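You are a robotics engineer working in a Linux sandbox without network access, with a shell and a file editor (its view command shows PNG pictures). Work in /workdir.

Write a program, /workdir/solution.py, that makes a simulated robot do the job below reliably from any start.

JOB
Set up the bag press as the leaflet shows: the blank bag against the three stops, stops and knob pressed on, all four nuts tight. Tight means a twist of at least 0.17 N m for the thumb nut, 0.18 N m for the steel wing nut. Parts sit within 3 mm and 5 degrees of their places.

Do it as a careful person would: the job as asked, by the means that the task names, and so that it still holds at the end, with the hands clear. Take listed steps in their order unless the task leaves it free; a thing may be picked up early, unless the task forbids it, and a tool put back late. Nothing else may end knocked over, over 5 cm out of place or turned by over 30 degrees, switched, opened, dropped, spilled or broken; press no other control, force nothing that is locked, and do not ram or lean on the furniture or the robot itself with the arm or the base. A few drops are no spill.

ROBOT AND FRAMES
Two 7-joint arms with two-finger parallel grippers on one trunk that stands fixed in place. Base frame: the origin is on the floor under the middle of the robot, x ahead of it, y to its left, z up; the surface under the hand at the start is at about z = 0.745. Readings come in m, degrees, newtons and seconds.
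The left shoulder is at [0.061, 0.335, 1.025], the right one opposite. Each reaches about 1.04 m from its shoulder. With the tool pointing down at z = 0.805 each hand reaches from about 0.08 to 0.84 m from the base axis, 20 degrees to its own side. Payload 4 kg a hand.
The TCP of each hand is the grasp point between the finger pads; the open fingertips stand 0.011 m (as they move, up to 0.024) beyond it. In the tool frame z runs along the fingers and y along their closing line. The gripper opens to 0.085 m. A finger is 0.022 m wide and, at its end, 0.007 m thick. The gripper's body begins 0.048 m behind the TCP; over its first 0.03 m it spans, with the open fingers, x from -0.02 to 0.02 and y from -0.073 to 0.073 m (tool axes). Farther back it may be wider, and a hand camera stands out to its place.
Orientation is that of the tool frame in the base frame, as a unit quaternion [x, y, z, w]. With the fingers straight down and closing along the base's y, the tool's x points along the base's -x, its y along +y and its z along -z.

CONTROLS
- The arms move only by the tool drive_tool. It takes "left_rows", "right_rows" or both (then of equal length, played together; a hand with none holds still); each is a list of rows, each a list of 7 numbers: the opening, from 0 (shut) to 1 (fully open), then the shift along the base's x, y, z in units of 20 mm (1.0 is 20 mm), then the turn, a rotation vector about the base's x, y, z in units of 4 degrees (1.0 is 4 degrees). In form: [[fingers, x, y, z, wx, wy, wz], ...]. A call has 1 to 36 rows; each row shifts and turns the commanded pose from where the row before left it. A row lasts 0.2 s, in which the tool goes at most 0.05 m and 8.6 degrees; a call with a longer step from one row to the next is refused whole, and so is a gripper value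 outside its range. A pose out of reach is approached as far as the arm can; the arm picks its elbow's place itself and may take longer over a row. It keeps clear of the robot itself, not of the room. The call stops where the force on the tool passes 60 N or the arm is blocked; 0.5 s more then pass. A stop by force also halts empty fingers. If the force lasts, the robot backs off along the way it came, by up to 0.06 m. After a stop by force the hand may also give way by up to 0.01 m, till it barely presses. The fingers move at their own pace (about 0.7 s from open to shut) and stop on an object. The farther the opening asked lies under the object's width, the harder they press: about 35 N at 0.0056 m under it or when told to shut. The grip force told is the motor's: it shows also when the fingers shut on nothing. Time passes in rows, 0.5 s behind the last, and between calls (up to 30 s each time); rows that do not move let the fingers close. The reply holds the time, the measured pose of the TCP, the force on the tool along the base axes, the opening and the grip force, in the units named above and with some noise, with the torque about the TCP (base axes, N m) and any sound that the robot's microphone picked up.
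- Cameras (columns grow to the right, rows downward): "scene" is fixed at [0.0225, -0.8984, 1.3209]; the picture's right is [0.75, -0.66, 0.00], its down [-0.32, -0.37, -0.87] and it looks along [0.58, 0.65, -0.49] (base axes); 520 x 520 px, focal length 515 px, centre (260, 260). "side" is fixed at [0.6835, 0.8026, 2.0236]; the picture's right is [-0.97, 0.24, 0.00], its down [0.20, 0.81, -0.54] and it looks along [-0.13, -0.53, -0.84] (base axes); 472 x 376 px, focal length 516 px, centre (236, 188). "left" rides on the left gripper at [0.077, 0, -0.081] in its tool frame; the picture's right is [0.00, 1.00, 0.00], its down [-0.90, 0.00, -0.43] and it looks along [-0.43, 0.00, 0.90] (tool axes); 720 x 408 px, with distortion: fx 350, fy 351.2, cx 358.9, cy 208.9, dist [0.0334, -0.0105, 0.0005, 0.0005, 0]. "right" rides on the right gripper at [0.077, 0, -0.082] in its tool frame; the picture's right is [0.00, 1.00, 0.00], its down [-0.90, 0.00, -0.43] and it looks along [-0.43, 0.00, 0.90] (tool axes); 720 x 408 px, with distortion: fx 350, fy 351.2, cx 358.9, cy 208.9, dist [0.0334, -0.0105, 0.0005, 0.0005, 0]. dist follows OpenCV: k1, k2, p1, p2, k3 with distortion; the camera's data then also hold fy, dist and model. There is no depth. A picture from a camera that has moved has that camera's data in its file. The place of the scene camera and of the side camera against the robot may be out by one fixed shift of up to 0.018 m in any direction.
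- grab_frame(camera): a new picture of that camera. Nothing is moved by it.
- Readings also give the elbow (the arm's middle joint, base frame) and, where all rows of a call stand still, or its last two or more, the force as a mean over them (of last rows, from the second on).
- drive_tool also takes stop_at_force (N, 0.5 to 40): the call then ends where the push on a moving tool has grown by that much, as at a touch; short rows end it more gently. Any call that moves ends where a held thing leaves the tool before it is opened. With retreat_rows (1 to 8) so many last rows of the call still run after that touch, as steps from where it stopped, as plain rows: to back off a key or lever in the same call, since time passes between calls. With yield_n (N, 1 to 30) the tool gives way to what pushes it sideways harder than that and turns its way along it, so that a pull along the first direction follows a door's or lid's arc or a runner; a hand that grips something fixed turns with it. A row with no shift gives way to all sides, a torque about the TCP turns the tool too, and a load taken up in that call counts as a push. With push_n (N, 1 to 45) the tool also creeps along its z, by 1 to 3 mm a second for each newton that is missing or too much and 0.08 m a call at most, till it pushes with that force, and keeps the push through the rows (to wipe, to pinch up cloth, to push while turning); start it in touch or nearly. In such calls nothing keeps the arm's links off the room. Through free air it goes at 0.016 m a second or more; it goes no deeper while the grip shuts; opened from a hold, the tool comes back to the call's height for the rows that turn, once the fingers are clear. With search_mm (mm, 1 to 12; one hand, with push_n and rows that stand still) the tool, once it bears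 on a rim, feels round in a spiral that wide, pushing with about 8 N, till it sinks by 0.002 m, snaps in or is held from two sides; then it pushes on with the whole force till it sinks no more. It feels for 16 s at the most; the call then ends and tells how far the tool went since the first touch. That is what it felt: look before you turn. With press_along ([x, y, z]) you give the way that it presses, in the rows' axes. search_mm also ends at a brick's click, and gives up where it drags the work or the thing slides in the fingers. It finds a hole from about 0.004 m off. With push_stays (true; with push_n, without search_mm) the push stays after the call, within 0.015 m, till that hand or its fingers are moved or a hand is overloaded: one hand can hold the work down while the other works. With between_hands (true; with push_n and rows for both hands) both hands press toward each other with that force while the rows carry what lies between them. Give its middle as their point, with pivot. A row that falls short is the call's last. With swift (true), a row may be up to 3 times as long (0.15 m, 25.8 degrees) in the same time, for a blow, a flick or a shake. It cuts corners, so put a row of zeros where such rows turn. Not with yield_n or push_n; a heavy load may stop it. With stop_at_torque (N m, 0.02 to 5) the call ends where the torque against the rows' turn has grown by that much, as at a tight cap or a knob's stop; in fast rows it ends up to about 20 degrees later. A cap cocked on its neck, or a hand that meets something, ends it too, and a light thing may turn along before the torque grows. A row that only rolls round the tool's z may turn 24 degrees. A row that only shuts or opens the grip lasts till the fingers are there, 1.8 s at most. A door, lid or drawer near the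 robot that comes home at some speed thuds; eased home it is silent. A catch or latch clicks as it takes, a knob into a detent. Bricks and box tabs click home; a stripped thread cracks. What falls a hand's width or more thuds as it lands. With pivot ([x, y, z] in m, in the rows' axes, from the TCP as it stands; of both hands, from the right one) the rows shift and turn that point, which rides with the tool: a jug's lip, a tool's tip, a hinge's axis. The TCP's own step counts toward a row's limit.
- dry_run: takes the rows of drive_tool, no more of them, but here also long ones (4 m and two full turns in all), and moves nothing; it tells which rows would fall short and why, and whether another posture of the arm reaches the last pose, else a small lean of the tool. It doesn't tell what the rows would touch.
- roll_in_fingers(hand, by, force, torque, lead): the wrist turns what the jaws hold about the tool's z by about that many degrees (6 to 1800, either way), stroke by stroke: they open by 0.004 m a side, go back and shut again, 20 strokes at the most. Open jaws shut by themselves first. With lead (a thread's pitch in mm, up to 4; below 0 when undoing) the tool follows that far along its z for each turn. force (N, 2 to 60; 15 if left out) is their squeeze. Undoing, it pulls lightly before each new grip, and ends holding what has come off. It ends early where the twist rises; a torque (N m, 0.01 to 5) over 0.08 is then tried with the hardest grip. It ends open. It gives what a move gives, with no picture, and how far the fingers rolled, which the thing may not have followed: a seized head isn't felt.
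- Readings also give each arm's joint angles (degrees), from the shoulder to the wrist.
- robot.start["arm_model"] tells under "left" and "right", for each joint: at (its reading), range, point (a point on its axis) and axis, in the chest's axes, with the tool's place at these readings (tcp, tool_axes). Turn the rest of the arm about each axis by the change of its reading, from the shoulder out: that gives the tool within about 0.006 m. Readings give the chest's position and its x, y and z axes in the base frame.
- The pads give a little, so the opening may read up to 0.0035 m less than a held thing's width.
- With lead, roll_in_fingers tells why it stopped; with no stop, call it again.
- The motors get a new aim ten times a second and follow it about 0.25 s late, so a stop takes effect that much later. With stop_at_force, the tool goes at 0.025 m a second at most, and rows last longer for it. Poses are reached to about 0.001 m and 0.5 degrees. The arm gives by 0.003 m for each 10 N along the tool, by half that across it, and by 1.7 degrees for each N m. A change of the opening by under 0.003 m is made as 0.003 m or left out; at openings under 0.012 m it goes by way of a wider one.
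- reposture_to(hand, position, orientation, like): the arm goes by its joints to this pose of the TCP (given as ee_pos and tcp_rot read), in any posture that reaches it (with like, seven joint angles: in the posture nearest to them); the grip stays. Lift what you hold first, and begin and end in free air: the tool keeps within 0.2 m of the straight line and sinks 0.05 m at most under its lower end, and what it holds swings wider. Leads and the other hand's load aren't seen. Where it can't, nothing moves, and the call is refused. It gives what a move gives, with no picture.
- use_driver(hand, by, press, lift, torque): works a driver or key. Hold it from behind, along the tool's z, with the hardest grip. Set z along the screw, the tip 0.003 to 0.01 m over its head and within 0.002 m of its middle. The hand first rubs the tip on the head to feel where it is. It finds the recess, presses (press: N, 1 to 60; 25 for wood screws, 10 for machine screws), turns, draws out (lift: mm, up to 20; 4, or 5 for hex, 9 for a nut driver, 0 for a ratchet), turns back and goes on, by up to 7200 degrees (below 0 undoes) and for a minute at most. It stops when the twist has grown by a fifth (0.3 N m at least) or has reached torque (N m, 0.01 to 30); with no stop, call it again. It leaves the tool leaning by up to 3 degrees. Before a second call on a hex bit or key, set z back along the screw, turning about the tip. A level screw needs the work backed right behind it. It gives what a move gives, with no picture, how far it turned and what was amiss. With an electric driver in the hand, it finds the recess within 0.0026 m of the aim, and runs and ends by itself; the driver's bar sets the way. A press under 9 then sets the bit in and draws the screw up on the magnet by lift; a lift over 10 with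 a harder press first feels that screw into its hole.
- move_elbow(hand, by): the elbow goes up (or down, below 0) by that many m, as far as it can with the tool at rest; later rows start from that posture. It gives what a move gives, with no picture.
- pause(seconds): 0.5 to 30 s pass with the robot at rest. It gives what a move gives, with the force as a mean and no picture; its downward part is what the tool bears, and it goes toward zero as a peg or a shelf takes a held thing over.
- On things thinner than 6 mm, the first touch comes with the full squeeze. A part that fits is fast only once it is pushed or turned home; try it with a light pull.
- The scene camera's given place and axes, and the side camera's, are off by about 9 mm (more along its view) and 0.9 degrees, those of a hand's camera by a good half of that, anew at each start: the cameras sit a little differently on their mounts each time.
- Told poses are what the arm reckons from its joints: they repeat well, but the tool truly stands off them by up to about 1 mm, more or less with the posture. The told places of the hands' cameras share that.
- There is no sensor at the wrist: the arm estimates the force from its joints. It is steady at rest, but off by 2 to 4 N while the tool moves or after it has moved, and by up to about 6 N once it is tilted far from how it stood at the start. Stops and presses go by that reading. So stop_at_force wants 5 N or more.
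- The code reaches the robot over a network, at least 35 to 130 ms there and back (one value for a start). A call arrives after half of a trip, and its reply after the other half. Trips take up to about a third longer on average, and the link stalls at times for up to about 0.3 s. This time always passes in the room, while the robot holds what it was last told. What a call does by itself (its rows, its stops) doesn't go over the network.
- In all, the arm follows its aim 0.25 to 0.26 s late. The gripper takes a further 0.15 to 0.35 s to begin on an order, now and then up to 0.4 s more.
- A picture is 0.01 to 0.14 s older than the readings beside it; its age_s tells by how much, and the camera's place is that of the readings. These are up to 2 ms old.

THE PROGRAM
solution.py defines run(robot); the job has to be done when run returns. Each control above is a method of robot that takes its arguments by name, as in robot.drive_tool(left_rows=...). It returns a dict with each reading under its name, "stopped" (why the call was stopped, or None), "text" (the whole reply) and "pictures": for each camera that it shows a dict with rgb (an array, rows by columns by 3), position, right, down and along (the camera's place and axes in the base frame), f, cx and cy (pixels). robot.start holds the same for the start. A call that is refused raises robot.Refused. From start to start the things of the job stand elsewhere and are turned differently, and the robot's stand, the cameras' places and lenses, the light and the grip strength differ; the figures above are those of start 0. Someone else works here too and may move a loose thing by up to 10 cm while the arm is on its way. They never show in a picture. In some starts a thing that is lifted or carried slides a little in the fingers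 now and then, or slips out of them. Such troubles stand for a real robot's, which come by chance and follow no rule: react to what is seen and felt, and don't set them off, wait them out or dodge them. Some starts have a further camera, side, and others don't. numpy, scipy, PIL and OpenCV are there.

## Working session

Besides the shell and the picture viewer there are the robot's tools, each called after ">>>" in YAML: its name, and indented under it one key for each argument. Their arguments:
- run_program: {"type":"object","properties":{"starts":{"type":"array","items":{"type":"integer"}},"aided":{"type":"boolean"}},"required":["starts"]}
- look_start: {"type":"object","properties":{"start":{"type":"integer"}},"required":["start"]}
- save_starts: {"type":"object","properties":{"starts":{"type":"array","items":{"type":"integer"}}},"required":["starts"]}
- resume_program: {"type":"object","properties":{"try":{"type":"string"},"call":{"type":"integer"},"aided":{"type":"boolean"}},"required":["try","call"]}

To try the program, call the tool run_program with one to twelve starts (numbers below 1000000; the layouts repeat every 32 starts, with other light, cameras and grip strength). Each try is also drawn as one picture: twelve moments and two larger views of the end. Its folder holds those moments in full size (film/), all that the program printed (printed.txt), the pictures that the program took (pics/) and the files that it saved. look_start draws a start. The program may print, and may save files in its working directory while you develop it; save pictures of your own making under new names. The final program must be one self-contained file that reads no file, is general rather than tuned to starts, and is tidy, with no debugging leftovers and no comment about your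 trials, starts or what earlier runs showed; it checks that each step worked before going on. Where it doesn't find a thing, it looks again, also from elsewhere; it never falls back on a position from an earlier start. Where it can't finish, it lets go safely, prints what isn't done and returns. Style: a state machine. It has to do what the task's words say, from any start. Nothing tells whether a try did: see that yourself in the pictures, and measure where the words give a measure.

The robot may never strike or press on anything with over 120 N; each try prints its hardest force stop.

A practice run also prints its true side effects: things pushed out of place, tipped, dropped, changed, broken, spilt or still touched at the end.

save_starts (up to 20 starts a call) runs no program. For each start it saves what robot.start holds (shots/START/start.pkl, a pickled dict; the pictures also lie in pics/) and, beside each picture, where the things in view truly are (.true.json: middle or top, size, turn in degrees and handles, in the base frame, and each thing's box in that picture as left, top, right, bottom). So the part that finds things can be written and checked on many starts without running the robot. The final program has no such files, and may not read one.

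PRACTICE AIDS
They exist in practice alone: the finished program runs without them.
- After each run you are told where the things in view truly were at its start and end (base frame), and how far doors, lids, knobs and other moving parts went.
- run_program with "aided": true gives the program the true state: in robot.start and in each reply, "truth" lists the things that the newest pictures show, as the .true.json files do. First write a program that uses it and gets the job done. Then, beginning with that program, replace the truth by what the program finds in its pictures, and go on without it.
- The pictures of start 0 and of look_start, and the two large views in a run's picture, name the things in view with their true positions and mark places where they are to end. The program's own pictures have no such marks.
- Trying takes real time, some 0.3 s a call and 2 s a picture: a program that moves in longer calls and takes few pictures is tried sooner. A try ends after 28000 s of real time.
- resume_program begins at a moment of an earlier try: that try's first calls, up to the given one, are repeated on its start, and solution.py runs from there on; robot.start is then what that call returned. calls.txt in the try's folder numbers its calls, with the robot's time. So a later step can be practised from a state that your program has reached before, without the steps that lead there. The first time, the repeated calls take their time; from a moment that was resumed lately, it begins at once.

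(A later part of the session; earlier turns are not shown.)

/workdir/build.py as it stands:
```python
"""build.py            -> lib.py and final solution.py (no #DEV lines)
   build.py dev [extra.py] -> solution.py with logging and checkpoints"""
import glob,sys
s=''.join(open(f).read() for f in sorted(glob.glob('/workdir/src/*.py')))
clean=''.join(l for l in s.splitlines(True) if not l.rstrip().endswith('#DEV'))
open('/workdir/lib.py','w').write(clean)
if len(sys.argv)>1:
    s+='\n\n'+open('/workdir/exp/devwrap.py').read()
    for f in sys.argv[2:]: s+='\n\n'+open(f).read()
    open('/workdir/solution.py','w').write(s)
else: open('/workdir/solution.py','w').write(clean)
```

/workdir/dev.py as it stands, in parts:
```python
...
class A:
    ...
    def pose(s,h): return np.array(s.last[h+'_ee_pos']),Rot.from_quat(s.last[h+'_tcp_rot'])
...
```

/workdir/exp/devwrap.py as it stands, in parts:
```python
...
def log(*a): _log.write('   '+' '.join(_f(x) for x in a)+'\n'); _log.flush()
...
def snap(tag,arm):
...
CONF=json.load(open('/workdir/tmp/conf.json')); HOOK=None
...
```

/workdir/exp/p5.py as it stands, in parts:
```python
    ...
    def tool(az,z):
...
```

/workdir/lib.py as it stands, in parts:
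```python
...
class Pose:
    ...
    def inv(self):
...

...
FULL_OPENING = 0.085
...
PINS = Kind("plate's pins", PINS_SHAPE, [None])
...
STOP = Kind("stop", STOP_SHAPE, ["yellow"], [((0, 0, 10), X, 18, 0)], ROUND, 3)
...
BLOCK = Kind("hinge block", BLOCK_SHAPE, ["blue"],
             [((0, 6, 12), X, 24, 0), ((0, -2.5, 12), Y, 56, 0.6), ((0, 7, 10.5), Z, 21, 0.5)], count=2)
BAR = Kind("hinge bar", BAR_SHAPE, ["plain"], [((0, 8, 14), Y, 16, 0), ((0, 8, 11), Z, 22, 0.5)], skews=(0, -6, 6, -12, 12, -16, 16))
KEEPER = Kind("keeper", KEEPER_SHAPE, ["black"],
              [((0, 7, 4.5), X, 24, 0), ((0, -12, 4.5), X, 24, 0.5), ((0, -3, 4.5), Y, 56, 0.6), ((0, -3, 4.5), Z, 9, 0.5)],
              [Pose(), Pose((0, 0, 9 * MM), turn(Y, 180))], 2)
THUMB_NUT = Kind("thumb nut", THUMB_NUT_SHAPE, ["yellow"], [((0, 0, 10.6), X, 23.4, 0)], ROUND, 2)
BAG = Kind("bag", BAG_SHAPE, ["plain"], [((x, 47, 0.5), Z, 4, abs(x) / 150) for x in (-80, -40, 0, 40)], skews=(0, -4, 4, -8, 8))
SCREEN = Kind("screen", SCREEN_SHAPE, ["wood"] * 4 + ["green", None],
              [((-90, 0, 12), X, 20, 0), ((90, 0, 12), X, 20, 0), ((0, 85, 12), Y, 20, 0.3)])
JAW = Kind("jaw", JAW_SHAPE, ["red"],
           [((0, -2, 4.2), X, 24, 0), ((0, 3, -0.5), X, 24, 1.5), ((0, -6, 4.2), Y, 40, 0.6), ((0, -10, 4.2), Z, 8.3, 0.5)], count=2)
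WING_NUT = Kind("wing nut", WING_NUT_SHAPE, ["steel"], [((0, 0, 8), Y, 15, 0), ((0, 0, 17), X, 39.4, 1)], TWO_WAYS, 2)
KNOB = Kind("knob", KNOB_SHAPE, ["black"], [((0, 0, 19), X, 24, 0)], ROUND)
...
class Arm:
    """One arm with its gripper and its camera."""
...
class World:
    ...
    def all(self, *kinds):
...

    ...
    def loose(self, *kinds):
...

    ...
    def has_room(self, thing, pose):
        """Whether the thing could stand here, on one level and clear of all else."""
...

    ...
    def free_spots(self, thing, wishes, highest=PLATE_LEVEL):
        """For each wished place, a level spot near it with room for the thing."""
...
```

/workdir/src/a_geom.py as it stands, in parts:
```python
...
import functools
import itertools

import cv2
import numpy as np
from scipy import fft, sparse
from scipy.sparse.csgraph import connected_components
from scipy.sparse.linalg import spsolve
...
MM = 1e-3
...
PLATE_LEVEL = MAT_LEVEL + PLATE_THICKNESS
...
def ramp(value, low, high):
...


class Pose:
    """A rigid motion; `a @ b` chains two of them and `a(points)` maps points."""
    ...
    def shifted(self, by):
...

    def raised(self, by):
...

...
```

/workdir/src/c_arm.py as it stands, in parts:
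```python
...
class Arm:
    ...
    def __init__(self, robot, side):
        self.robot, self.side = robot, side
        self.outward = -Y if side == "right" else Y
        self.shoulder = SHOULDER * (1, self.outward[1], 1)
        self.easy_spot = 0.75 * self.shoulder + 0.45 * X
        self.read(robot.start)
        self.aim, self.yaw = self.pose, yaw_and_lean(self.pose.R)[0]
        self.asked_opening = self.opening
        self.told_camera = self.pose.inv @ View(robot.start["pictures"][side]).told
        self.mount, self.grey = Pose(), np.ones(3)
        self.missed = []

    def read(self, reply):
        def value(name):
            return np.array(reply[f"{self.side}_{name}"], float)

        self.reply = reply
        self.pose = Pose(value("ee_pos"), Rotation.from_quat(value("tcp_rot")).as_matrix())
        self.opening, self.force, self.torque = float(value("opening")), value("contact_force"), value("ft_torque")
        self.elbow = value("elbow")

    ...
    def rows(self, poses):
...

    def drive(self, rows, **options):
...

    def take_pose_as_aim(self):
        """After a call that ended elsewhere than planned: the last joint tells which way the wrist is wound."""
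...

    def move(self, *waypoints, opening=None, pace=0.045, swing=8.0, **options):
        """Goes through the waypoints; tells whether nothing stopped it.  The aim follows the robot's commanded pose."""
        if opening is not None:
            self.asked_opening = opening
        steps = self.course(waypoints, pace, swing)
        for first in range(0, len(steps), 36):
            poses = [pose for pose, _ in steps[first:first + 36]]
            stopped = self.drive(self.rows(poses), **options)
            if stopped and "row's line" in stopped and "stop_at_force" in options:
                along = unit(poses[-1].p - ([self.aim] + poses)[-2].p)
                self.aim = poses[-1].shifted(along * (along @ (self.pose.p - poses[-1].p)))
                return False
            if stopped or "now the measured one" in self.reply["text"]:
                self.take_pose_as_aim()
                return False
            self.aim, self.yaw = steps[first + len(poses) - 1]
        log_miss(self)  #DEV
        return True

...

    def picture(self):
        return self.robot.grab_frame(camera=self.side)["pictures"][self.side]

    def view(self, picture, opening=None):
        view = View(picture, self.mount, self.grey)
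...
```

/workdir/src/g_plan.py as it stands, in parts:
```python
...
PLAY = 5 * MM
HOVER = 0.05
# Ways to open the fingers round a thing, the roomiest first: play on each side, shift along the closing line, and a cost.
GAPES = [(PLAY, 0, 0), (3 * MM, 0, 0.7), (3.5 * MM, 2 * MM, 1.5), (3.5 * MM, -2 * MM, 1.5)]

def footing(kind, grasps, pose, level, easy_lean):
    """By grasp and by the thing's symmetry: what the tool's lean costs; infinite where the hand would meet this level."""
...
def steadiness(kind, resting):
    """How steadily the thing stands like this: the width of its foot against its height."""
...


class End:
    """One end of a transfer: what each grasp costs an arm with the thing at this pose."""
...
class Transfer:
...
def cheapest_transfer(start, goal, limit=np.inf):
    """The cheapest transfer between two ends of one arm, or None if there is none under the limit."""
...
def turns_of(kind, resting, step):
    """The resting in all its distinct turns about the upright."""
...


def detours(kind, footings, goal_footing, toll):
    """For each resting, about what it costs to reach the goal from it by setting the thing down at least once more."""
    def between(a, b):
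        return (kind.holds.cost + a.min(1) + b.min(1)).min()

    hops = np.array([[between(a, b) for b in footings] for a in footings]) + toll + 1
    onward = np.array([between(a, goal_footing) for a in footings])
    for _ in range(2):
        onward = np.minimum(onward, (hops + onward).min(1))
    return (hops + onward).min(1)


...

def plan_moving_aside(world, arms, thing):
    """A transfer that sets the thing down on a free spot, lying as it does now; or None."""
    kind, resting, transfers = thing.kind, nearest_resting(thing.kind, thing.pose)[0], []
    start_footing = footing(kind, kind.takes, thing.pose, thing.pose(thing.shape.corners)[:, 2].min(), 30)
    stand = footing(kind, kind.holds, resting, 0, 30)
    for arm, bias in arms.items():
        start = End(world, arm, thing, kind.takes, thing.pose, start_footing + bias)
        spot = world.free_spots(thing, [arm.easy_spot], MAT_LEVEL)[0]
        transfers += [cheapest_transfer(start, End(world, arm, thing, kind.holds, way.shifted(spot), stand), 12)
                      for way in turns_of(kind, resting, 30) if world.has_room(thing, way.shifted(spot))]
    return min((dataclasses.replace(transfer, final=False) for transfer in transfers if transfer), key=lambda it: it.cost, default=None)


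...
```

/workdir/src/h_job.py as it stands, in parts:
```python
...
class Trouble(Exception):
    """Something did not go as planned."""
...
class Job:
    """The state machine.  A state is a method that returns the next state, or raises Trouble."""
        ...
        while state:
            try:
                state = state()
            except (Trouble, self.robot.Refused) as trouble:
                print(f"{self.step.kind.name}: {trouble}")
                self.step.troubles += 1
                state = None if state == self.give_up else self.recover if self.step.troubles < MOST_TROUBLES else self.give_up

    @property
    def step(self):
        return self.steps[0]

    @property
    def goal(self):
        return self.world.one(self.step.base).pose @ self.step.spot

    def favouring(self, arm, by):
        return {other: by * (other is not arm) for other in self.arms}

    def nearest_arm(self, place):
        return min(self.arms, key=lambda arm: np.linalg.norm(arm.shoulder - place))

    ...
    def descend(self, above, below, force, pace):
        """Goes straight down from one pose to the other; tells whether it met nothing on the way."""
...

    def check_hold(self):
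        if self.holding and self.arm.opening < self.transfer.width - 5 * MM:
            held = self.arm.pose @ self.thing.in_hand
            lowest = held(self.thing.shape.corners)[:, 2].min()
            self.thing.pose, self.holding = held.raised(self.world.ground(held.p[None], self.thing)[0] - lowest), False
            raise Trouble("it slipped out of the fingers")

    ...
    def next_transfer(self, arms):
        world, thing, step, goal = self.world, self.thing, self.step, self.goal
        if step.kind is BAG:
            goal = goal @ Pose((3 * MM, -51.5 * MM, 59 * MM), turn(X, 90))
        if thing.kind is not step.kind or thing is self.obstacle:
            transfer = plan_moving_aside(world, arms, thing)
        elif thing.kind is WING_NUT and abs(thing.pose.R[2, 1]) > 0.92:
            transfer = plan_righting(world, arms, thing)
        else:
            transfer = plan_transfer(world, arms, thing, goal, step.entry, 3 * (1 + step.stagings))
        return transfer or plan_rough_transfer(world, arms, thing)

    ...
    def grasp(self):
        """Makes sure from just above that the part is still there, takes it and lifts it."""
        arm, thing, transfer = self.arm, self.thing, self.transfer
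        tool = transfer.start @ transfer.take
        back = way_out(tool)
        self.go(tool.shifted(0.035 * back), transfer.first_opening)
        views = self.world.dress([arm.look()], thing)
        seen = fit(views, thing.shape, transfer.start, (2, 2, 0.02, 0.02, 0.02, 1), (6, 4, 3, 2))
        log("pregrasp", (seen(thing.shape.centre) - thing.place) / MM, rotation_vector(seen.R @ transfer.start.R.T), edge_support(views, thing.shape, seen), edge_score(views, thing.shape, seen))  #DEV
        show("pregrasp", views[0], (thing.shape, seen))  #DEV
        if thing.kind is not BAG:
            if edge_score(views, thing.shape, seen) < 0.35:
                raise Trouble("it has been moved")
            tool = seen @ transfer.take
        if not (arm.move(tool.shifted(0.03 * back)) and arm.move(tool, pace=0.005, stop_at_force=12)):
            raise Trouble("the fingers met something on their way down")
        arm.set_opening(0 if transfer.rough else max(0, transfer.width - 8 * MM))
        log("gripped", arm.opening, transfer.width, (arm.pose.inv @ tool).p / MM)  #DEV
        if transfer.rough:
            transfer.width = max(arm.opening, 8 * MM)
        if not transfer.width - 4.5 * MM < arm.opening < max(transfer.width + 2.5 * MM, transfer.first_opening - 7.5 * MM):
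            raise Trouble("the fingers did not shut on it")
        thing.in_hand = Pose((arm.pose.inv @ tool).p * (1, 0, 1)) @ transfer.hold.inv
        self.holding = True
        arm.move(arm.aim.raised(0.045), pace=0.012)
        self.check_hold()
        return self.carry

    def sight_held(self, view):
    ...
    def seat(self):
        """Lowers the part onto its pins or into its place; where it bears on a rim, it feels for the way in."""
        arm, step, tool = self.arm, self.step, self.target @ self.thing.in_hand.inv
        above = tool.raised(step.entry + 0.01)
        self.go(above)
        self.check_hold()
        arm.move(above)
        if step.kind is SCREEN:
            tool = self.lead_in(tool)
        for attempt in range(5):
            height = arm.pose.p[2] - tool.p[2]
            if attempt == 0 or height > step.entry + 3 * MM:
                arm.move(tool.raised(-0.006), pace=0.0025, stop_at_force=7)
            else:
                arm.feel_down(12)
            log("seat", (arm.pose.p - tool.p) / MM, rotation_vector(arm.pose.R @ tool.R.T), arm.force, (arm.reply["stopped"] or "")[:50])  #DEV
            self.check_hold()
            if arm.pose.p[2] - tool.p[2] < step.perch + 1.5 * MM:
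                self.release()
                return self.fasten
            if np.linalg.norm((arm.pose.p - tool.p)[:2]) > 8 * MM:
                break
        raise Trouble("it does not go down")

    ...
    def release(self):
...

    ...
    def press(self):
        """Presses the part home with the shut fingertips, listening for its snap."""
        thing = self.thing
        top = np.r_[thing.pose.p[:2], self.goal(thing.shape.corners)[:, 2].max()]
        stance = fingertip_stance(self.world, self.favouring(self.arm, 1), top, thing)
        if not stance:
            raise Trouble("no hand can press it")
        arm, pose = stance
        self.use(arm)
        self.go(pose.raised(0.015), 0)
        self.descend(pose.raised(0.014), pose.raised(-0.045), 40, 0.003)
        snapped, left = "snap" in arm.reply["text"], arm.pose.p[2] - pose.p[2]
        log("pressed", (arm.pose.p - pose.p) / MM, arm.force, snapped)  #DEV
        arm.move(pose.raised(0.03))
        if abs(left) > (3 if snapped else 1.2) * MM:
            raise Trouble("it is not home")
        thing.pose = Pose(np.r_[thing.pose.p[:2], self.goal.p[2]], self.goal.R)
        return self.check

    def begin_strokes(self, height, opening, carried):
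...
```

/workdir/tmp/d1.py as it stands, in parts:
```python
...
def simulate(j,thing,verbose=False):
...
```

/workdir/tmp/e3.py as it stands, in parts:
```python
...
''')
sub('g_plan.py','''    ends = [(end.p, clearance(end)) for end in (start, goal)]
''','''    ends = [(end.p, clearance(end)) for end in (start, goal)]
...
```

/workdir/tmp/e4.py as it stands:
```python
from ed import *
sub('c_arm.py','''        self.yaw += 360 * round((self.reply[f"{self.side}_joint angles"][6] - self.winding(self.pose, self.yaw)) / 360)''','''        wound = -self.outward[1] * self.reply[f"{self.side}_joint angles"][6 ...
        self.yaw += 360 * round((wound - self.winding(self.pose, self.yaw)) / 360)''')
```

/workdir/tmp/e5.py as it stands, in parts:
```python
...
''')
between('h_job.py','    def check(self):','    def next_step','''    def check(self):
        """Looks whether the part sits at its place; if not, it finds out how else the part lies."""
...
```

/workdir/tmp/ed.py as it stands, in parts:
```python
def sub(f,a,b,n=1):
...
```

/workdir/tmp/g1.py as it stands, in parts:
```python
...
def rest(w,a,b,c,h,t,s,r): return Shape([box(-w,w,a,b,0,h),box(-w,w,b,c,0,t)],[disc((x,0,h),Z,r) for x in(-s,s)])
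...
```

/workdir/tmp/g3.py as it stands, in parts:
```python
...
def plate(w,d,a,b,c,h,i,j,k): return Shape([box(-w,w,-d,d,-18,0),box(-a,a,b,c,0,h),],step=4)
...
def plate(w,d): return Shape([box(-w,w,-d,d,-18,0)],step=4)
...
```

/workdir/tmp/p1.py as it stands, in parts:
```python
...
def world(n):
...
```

```bash
cd /workdir && cat tmp/ed.py; cp -r src tmp/src_037; cat > tmp/e1.py <<'E'
from ed import *
sub('a_geom.py',"import itertools\n\nimport cv2","import itertools\nimport time\n\nimport cv2")
sub('a_geom.py',"import connected_components","import connected_components, dijkstra")
sub('c_arm.py',"""        self.read(robot.start)
        self.aim, self.yaw = self.pose""","""        self.news = ""
        self.read(robot.start)
        self.aim, self.yaw = self.pose""")
sub('c_arm.py',"""        self.reply = reply
""","""        self.reply = reply
        self.news += reply.get("text") or ""
""")
sub('c_arm.py',"""        self.asked_opening = opening
        self.drive(self.rows([self.aim]))
""","""        self.asked_opening = opening
        if self.drive(self.rows([self.aim])) and "now the measured one" in self.reply["text"]:
            self.take_pose_as_aim()
""")
sub('c_arm.py',"""    def picture(self):
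        return self""","""    def picture(self):
        \"\"\"A picture is older than the camera's place that comes with it, so the arm is given time to come to rest.\"\"\"
        time.sleep(0.3)
        return self""")
sub('h_job.py',"""        if self.holding and self.arm.opening < self.transfer.width - 5 * MM:""",
"""        if self.holding and (self.arm.opening < self.transfer.width - 5 * MM or "left the tool" in self.arm.news):""")
sub('h_job.py',"""        self.holding = True
        arm.move(arm.aim.raised(0.045), pace=0.012)
""","""        self.holding = True
        for any_arm in self.arms:
            any_arm.news = ""
        arm.move(arm.aim.raised(0.045), pace=0.012)
""")
between('h_job.py',"        self.descend(pose.raised(0.014), pose.raised(-0.045), 40, 0.003)","        thing.pose = Pose(np.r_[thing.pose.p[:2], self.goal.p[2]], self.goal.R)",
'''        self.descend(pose.raised(0.014), pose.raised(-0.045), 40, 0.003)
        left = abs(arm.pose.p[2] - pose.p[2])
        if not self.snapped and left < self.step.perch + MM:
            arm.move(pose.raised(-0.037), pace=0.003)
        log("pressed", (arm.pose.p - pose.p) / MM, arm.force, self.snapped)  #DEV
        arm.move(pose.raised(0.03))
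        if left > (self.step.perch + MM if self.snapped else 1.2 * MM * (self.step.troubles > 1)):
            raise Trouble("it is not home")
''')
sub('h_job.py',"""    def favouring(self""","""    @property
    def snapped(self):
        \"\"\"Whether a snap was heard since the part was picked up.\"\"\"
        return any("snap" in arm.news for arm in self.arms)

    def favouring(self""")
sub('h_job.py',"""            if arm.pose.p[2] - tool.p[2] < step.perch + 1.5 * MM:
                self.release()""","""            on_its_pins = attempt > 1 and step.entry - 6 * MM > height
            if arm.pose.p[2] - tool.p[2] < step.perch + (6.5 if on_its_pins else 1.5) * MM:
                self.release()""")
between('g_plan.py',"def detours(kind","def plan_moving_aside",
'''def cheapest_between(starts, goals, limit):
    """The cheapest transfer by any arm between two poses of a thing, or None if there is none under the limit."""
    chosen = None
    for start, goal in zip(starts, goals):
        chosen = cheapest_transfer(start, goal, chosen.cost if chosen else limit) or chosen
    return chosen


def first_of_chain(stages, toll):
    """The first transfer of the cheapest chain from the first stage to the last, or None.

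    Links count at their least possible cost till they are on the best chain; only then is the room for the hand checked.
    """
    costs = np.array([[end.cost.min(1) for end in stage] for stage in stages])
    grasps, known = stages[-1][0].grasps, {}
    links = np.array([(grasps.cost + cost + costs).min((1, 2)) for cost in costs])
    for _ in range(200):
        before = dijkstra(np.where(links < DEAREST_TRANSFER, links + toll, np.inf), indices=0, return_predecessors=True)[1]
        chain = [len(stages) - 1]
        while chain[0] > 0:
            chain.insert(0, before[chain[0]])
        if chain[0] < 0:
            return None
        a, b = next((link for link in itertools.pairwise(chain) if link not in known), (None, None))
        if a is None:
            return dataclasses.replace(known[0, chain[1]], final=len(chain) == 2)
        transfer = cheapest_between(stages[a], stages[b], links[a, b] + 2)
        if transfer:
            known[a, b] = transfer
        links[a, b] = transfer.cost if transfer else links[a, b] + 2
        for i in (a, b):
            costs[i] = [end.cost.min(1) for end in stages[i]]
            links[i] = links[:, i] = np.maximum(links[i], (grasps.cost + costs[i] + costs).min((1, 2)))
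    return None


def plan_transfer(world, arms, thing, goal, entry, toll):
    """The next transfer on the thing's cheapest way to the goal; every setting down on the way costs the toll."""
    kind = thing.kind
    start_footing = footing(kind, kind.takes, thing.pose, thing.pose(thing.shape.corners)[:, 2].min(), 30)
    goal_footing = footing(kind, kind.holds, goal, PLATE_LEVEL, 15)
    starts = [End(world, arm, thing, kind.takes, thing.pose, start_footing + bias) for arm, bias in arms.items()]
    goals = [End(world, arm, thing, kind.holds, goal, goal_footing, entry + 0.02) for arm in arms]
    direct = cheapest_between(starts, goals, DEAREST_TRANSFER if kind is BAG else toll + 1)
    if direct or kind is BAG:
        return direct
    spots, stages = world.free_spots(thing, [thing.place, (0.5, 0)] + [arm.easy_spot for arm in arms]), []
    for resting in kind.restings:
        stand = footing(kind, kind.holds, resting, 0, 30) + 1.5 * ramp(steadiness(kind, resting), 0.3, 0.05)
        poses = [way.shifted(spot) for way in turns_of(kind, resting, 30) for spot in spots if np.isfinite(stand).any()]
        stages += [[End(world, arm, thing, kind.holds, pose, stand) for arm in arms] for pose in poses if world.has_room(thing, pose)]
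    return first_of_chain([starts] + stages + [goals], toll)


''')
sub('g_plan.py',"HOVER = 0.05\n","HOVER = 0.05\nDEAREST_TRANSFER = 25\n")
E
cd tmp && python3 e1.py && cd .. && python3 build.py && cat > tmp/p6.py <<'E'
from d1 import *
j=job('037_start260',143); thing=j.world.loose(STOP)[0]
t=time.time(); print(simulate(j,thing,True),time.time()-t)
j=job('037_start260',208); thing=j.world.loose(STOP)[0]
t=time.time(); print(simulate(j,thing,True),time.time()-t)
E
./py tmp/p6.py
```

```text
def sub(f,a,b,n=1):
    f='/workdir/src/'+f; s=open(f).read(); assert s.count(a)==n,(f,a,s.count(a)); open(f,'w').write(s.replace(a,b))
def between(f,a,b,new):
    f='/workdir/src/'+f; s=open(f).read(); assert s.count(a)==1,(f,a,s.count(a)); i=s.index(a); j=s.index(b,i+1) if b else len(s); open(f,'w').write(s[:i]+new+s[j:])
right STAGE 7.9 w 18.0 pick [ 258.11 -405.68  771.75] -2.308009596180706 [ 5.2  38.08 -0.  ] put [490.33   0.31 795.85] -60.00000000000001 [-47.63 -27.5    0.  ] tilt 0.0
right final 0.2 w 18.0 pick [500.22 -16.82 801.15] 120.00000000000001 [ 0. -0.  0.] put [ 377.68 -203.68  801.15] 0.05490684130343881 [ 0. -0.  0.] tilt 0.0
['rS8(38,55)', 'rF0(0,0)'] 4.0814738273620605
right STAGE 1.7 w 18.0 pick [ 315.82 -437.96  784.53] -30.047472979816405 [ 2.74  4.48 -0.  ] put [500.66 -17.59 802.49] -59.999999999999986 [ 4.33  2.5  -0.  ] tilt 89.99999999999999
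right STAGE 6.4 w 18.0 pick [491.18  -1.17 798.  ] 120.00000000000001 [-38.97 -22.5    0.  ] put [508.72 242.6  781.07] -14.999999999999996 [-11.65 -43.47   0.  ] tilt 0.0
right final 1.0 w 18.0 pick [523.55 235.3  782.85] 60.00000000000001 [ 8.66 -5.    0.  ] put [ 375.33 -201.33  800.85] -44.94509315869658 [-7.06 -7.08  0.  ] tilt 0.0
['rS2(5,5)', 'rS6(45,45)', 'rF1(10,10)'] 13.094118356704712
```

```bash
cd /workdir && (timeout 560 ./py tmp/d1.py 035_start230 1 stop rest hinge_block keeper hinge_bar > tmp/o1.txt 2>&1 & timeout 560 ./py tmp/d1.py 035_start230 2 jaw thumb_nut wing_nut knob squeegee screen > tmp/o2.txt 2>&1; wait); cat tmp/o1.txt tmp/o2.txt
```

```text
hinge bar 0 [0. 0. 1.] [-262.   55.  -18.] lF0(5,5) 1s
hinge bar 0 [0. 0. 1.] [-223.  147.  -18.] lR3(0,0) lF0(5,5) 3s
hinge bar 1 [0. 1. 0.] [-317.   73.  -18.] lR5(0,0) lR2(0,0) lR2(0,0) lR2(0,0) lR2(0,0) lR2(0,0) lR2(0,0) LOOP 9s
hinge bar 1 [0. 1. 0.] [-264.   62.  -18.] lR2(0,0) lR2(0,0) lR2(0,0) lR2(0,0) lR2(0,0) lR2(0,0) lR2(0,0) LOOP 10s
hinge bar 2 [-0. -1.  0.] [-279.   95.  -18.] lR2(0,0) lR2(0,0) lR2(0,0) lR2(0,0) lR2(0,0) lR2(0,0) lR2(0,0) LOOP 10s
hinge bar 2 [-0. -1.  0.] [-286.   59.  -18.] lR3(0,0) lR2(0,0) lR2(0,0) lR2(0,0) lR2(0,0) lR2(0,0) lR2(0,0) LOOP 9s
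hinge bar 3 [ 0.    0.78 -0.63] [-13.  76.   0.] rR2(0,0) rR2(0,0) rR2(0,0) rR2(0,0) rR2(0,0) rR2(0,0) rR2(0,0) LOOP 10s
hinge bar 3 [ 0.    0.78 -0.63] [-3. 67.  0.] rR2(0,0) rR2(0,0) rR2(0,0) rR2(0,0) rR2(0,0) rR2(0,0) rR2(0,0) LOOP 10s
stop 0 [0. 0. 1.] [  99. -141.    0.] rF0(0,0) 1s
stop 0 [0. 0. 1.] [-91.   2.   0.] rF0(0,0) 1s
stop 1 [1. 0. 0.] [-75. -55.   0.] lS7(45,45) lF0(0,0) 6s
stop 1 [1. 0. 0.] [-25. -51.   0.] lS7(45,45) lF0(0,0) 6s
stop 2 [-0.  0. -1.] [-53. -73.   0.] rS8(45,45) rS6(45,45) rF0(0,0) 19s
stop 2 [-0.  0. -1.] [ 186. -135.  -18.] rS8(40,50) rS6(45,45) rF0(0,0) 17s
rest 0 [0. 0. 1.] [292. -15. -18.] rF3(10,10) 1s
rest 0 [0. 0. 1.] [ 17. -82.   0.] rF0(0,0) 0s
rest 1 [1. 0. 0.] [-55. -86.   0.] lS7(45,45) lF0(0,0) 2s
rest 1 [1. 0. 0.] [-21. -96.   0.] lS6(45,45) lF0(0,0) 2s
rest 2 [0. 1. 0.] [239. -59. -18.] rR2(0,0) rS6(30,60) rF0(0,0) 4s
rest 2 [0. 1. 0.] [224.  24. -18.] rS2(0,0) rS7(35,55) rF0(0,0) 7s
rest 3 [-1.  0.  0.] [ 23. -91.   0.] rS5(45,45) rF0(0,0) 2s
rest 3 [-1.  0.  0.] [  0. -54.   0.] lS6(45,45) lF0(0,0) 2s
rest 4 [-0.   -0.75 -0.67] [ 92. -79.   0.] rR3(0,0) rS2(28,20) rS7(45,45) rS6(35,55) rF0(0,0) 14s
rest 4 [-0.   -0.75 -0.67] [-40. -73.   0.] rS2(23,25) lS9(45,45) lS6(35,55) lF0(0,0) 11s
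rest 5 [-0.  0. -1.] [303. -25. -18.] rS0(0,0) lS9(45,45) lS6(35,55) lF0(0,0) 8s
rest 5 [-0.  0. -1.] [175. -65. -18.] rS0(0,0) lS9(45,45) lS6(35,55) lF0(0,0) 7s
hinge block 0 [0. 0. 1.] [292. 260. -18.] rS5(40,40) rF1(10,10) 2s
hinge block 0 [0. 0. 1.] [-68. 121.   0.] lF0(0,0) 0s
hinge block 1 [1. 0. 0.] [289. 244. -18.] rR4(20,20) rS1(0,0) rF10(60,30) 4s
hinge block 1 [1. 0. 0.] [ -1. 121.   0.] lS7(35,55) lF0(0,0) 1s
hinge block 2 [0. 1. 0.] [-24. 105.   0.] rS5(45,45) rF1(10,10) 2s
hinge block 2 [0. 1. 0.] [ 35. 117.   0.] lS6(45,45) lF0(0,0) 3s
hinge block 3 [-0. -1.  0.] [303. 294. -18.] rR3(30,30) rS7(45,45) lF11(60,30) 4s
hinge block 3 [-0. -1.  0.] [292. 237. -18.] rS7(45,45) lF12(55,35) 3s
hinge block 4 [-1.  0.  0.] [295. 279. -18.] rR3(30,30) rS1(0,0) lS8(45,45) lF0(0,0) 7s
hinge block 4 [-1.  0.  0.] [-62. 117.   0.] rS1(5,5) rS8(30,60) rF1(10,10) 8s
hinge block 5 [-0.  0. -1.] [-61. 105.   0.] rS6(35,55) rS5(55,35) rF1(10,10) 6s
hinge block 5 [-0.  0. -1.] [-63. 114.   0.] rS6(35,55) rF8(65,25) 3s
keeper 0 [0. 0. 1.] [287. 225. -18.] rS2(5,5) rF3(10,10) 4s
keeper 0 [0. 0. 1.] [338. 204. -18.] rF3(10,10) 0s
keeper 1 [1. 0. 0.] [155. 169. -18.] rS3(5,5) rF11(60,30) 3s
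keeper 1 [1. 0. 0.] [316. 207. -18.] rS2(0,0) rF12(60,30) 2s
keeper 2 [0. 1. 0.] [206. 169. -18.] rS1(10,10) rS8(70,20) rF3(10,10) 6s
keeper 2 [0. 1. 0.] [ 40. 137.   0.] rS1(0,0) rS8(70,20) rF3(10,10) 10s
keeper 3 [-0. -1.  0.] [392. 253. -18.] rF10(65,25) 2s
keeper 3 [-0. -1.  0.] [ -8. 133.   0.] rS1(5,5) rF10(65,25) 12s
screen 0 [0. 0. 1.] [-289.  -54.  -18.] rF0(0,0) 1s
screen 0 [0. 0. 1.] [-261.  -69.  -18.] rF0(0,0) 0s
screen 1 [1. 0. 0.] [-353.  -84.  -18.] rS6(45,45) rF0(5,5) 2s
screen 1 [1. 0. 0.] [-284.  -47.  -18.] lS6(45,45) lF0(0,0) 1s
screen 2 [0. 1. 0.] [ -9. -20.   0.] rF8(75,15) 1s
screen 2 [0. 1. 0.] [-291.  -41.  -18.] lF8(75,15) 1s
screen 3 [-0. -1.  0.] [-278.  -63.  -18.] rR5(45,45) lF10(70,20) 2s
screen 3 [-0. -1.  0.] [-235.  -44.  -18.] rF8(70,20) 1s
screen 4 [-1.  0.  0.] [-359.  -29.  -18.] rR3(45,45) rS6(50,40) rF0(0,0) 3s
screen 4 [-1.  0.  0.] [-417.  -77.  -18.] lS6(50,40) lF0(0,0) 1s
screen 5 [-0.   -0.05 -1.  ] [-313.  -37.  -18.] lS6(32,55) lF7(70,20) 1s
screen 5 [-0.   -0.05 -1.  ] [-322.  -57.  -18.] rS6(37,50) lF9(70,20) 1s
squeegee 0 [0. 0. 1.] [224.  15. -18.] rF0(0,0) 1s
squeegee 0 [0. 0. 1.] [221.  43. -18.] rF0(0,0) 0s
squeegee 1 [0. 1. 0.] [240.  65. -18.] lS8(30,60) rF10(71,20) 1s
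squeegee 1 [0. 1. 0.] [254.  74. -18.] rS8(30,60) lF11(76,15) 1s
squeegee 2 [ 1.    0.   -0.03] [298.  19. -18.] rF9(71,20) 0s
squeegee 2 [ 1.    0.   -0.03] [286.  61. -18.] rS9(16,75) rF0(0,0) 0s
squeegee 3 [-0.  0. -1.] [231.  12. -18.] lS6(45,44) rF10(71,20) 1s
squeegee 3 [-0.  0. -1.] [290.  42. -18.] rS6(45,44) rF8(71,20) 1s
thumb nut 0 [0. 0. 1.] [19. 51.  0.] lF1(0,0) 2s
thumb nut 0 [0. 0. 1.] [86.  3. -0.] lF1(0,0) 1s
thumb nut 1 [0.67 0.   0.74] [-65.  64.   0.] rF3(33,10) 1s
thumb nut 1 [0.67 0.   0.74] [-37.  54.   0.] lF2(32,10) 0s
thumb nut 2 [1. 0. 0.] [ 75. -64.  -0.] rS2(25,23) lF4(32,10) 6s
thumb nut 2 [1. 0. 0.] [-3. 24.  0.] rS2(25,23) lF4(32,10) 7s
thumb nut 3 [-0.  0. -1.] [105. -45.  -0.] rS9(30,60) rF10(60,30) 10s
thumb nut 3 [-0.  0. -1.] [ 225. -108.  -18.] rS9(30,60) rS2(25,23) lF4(32,10) 14s
jaw 0 [0.   0.23 0.97] [346. -10. -18.] rF2(13,0) 1s
jaw 0 [0.   0.23 0.97] [232.  43. -18.] rS0(2,2) rF2(13,0) 3s
jaw 1 [1. 0. 0.] [332.  -1. -18.] rS7(40,50) rF12(65,25) 3s
jaw 1 [1. 0. 0.] [284. -16. -18.] rS1(0,0) lS8(50,40) lF10(65,25) 9s
jaw 2 [0. 1. 0.] [200.  21. -18.] rS6(25,52) lF3(13,0) 2s
jaw 2 [0. 1. 0.] [373. -28. -18.] lS4(45,32) lF1(13,0) 2s
jaw 3 [-0. -1.  0.] [186.  26. -18.] rS1(0,0) rF11(65,25) 3s
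jaw 3 [-0. -1.  0.] [-65. 134.   0.] lS1(5,5) lF10(65,25) 4s
jaw 4 [-1.  0.  0.] [256.   8. -18.] rS1(5,5) rS6(45,45) lF12(65,25) 6s
jaw 4 [-1.  0.  0.] [301. -16. -18.] rS6(45,45) lF12(65,25) 3s
jaw 5 [-0.  0. -1.] [233.   1. -18.] rS9(25,65) rS4(40,37) lF3(13,0) 6s
jaw 5 [-0.  0. -1.] [320. -37. -18.] rS10(35,55) lF13(65,25) 5s
wing nut 0 [0. 0. 1.] [204.  31. -18.] rF1(5,5) 1s
wing nut 0 [0. 0. 1.] [219.  11. -18.] rF1(5,5) 0s
wing nut 1 [0.77 0.   0.63] [274. -82. -18.] lF4(36,15) 0s
wing nut 1 [0.77 0.   0.63] [184.  -0. -18.] rR3(0,0) rF6(26,25) 5s
wing nut 2 [0.75 0.2  0.63] [238. -45. -18.] rF5(32,20) 1s
wing nut 2 [0.75 0.2  0.63] [136.  25.   0.] lF5(36,15) 1s
wing nut 3 [-0.75  0.2   0.63] [281. -71. -18.] rF4(32,20) 1s
wing nut 3 [-0.75  0.2   0.63] [218.  35. -18.] lF6(27,25) 1s
wing nut 4 [0.26 0.97 0.  ] [194.  -4. -18.] rS6(14,52) rF1(5,5) 2s
wing nut 4 [0.26 0.97 0.  ] [333. -55. -18.] rS5(10,64) rF1(5,5) 1s
wing nut 5 [ 0.26 -0.97  0.  ] [259. -29. -18.] rS7(6,60) rF1(5,5) 1s
wing nut 5 [ 0.26 -0.97  0.  ] [320. -69. -18.] rS6(6,60) rF1(5,5) 1s
wing nut 6 [0. 1. 0.] [270. -22. -18.] rR2(0,0) rS2(32,50) rF1(5,5) 2s
wing nut 6 [0. 1. 0.] [263. -82. -18.] rS5(10,64) rF1(5,5) 1s
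wing nut 7 [ 0.    0.89 -0.46] [291. -39. -18.] rS4(3,25) lS4(26,56) lF1(0,0) 5s
wing nut 7 [ 0.    0.89 -0.46] [211.   1. -18.] rS4(3,25) rS2(32,50) rF1(5,5) 7s
wing nut 8 [ 0.88  0.   -0.48] [237. -37. -18.] rS4(33,34) lF5(41,10) 4s
wing nut 8 [ 0.88  0.   -0.48] [39. 45.  3.] rS4(33,34) lF5(41,10) 7s
wing nut 9 [-0.  0. -1.] [ 322. -118.  -18.] rS3(30,32) lS6(33,34) rF5(41,10) 14s
wing nut 9 [-0.  0. -1.] [346. -31. -18.] rS3(30,32) lS6(33,34) rF5(41,10) 12s
knob 0 [0. 0. 1.] [ 292. -151.  -18.] rF0(0,0) 0s
knob 0 [0. 0. 1.] [ 220. -131.  -18.] rF0(0,0) 0s
knob 1 [0.94 0.   0.33] [-59. -52.   3.] rF6(61,10) 4s
knob 1 [0.94 0.   0.33] [ 247. -147.  -18.] rS3(31,40) rF1(10,10) 1s
knob 2 [1. 0. 0.] [ 324. -123.  -18.] rS7(35,55) rF1(10,10) 1s
knob 2 [1. 0. 0.] [ 204. -152.  -18.] lS6(35,55) lF1(10,10) 1s
knob 3 [-0.  0. -1.] [ 19. -23.   3.] rS8(40,50) rS7(33,60) rF1(10,10) 6s
knob 3 [-0.  0. -1.] [ 375. -128.  -18.] rS8(40,50) rS7(33,60) rF1(10,10) 2s
```

```bash
cd /workdir && cat > tmp/e1.py <<'E'
from ed import *
sub('h_job.py',"3 * (1 + step.stagings))","3 + step.stagings)")
E
cd tmp && python3 e1.py && cd .. && cat > exp/slip.py <<'E'
def HOOK(job):
    rng=np.random.default_rng(int(abs(job.arms[0].pose.p[0])*1e4)+CONF.get('seed',0)); S={'left':None}
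    P=CONF.get('slip',{}); drive0=Arm.drive; count={}
    def drive(arm,rows,**o):
        if not job.holding: S['left']=None
        elif S['left'] is None:
            p=P.get(job.thing.kind.name,P.get('all',0))*(count.get(id(job.step),0)<CONF.get('per_step',1))
            S['left']=(3 if rng.random()<CONF.get('at_lift',0.15) else int(rng.integers(6,24))) if rng.random()<p else 10**6
        if job.holding and not o and len(rows)>1:
            k=S['left']
            if k<len(rows):
                S['left']=10**6; count[id(job.step)]=count.get(id(job.step),0)+1
                wide=min(1,(arm.opening+0.010)/FULL_OPENING); k=max(k,1)
                rows=[list(r) for r in rows[:k+2]]
                for r in rows[k-1:]: r[0]=wide
                drive0(arm,rows+[[wide,0,0,0,0,0,0]]*2); drive0(arm,[[arm.asked_opening/FULL_OPENING,0,0,0,0,0,0]])
                arm.reply=dict(arm.reply,stopped='emulated: the held thing left the tool'); arm.news+=' left the tool'
                log('SLIP',job.thing.kind.name,job.world.plate.pose.inv(arm.pose.p)/MM); snap('slip',arm)
                return arm.reply['stopped']
            S['left']-=len(rows)
        return drive0(arm,rows,**o)
    Arm.drive=drive
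    give0=Job.give_up
    def give_up(self):
        k=self.step.kind; log('GIVEUP',k.name); snap('giveup',self.arm)
        if k in(BLOCK,BAR) or self.holding or not self.world.all(PINS): return give0(self)
        drop={KEEPER:[THUMB_NUT],SCREEN:[JAW,WING_NUT,KNOB],JAW:[WING_NUT]}.get(k,[])
        print('gave up',k.name); self.steps=[s for s in self.steps[1:] if s.kind not in drop]; self.lost=self.obstacle=None
        return self.choose
    Job.give_up=give_up
E
echo '{"real":7000,"troubles":60,"slip":{"all":0.4,"flat":0,"bag":0,"hinge bar":0.5,"screen":0.5}}' > tmp/conf.json; python3 build.py dev exp/slip.py
```

```text
(no output)
```

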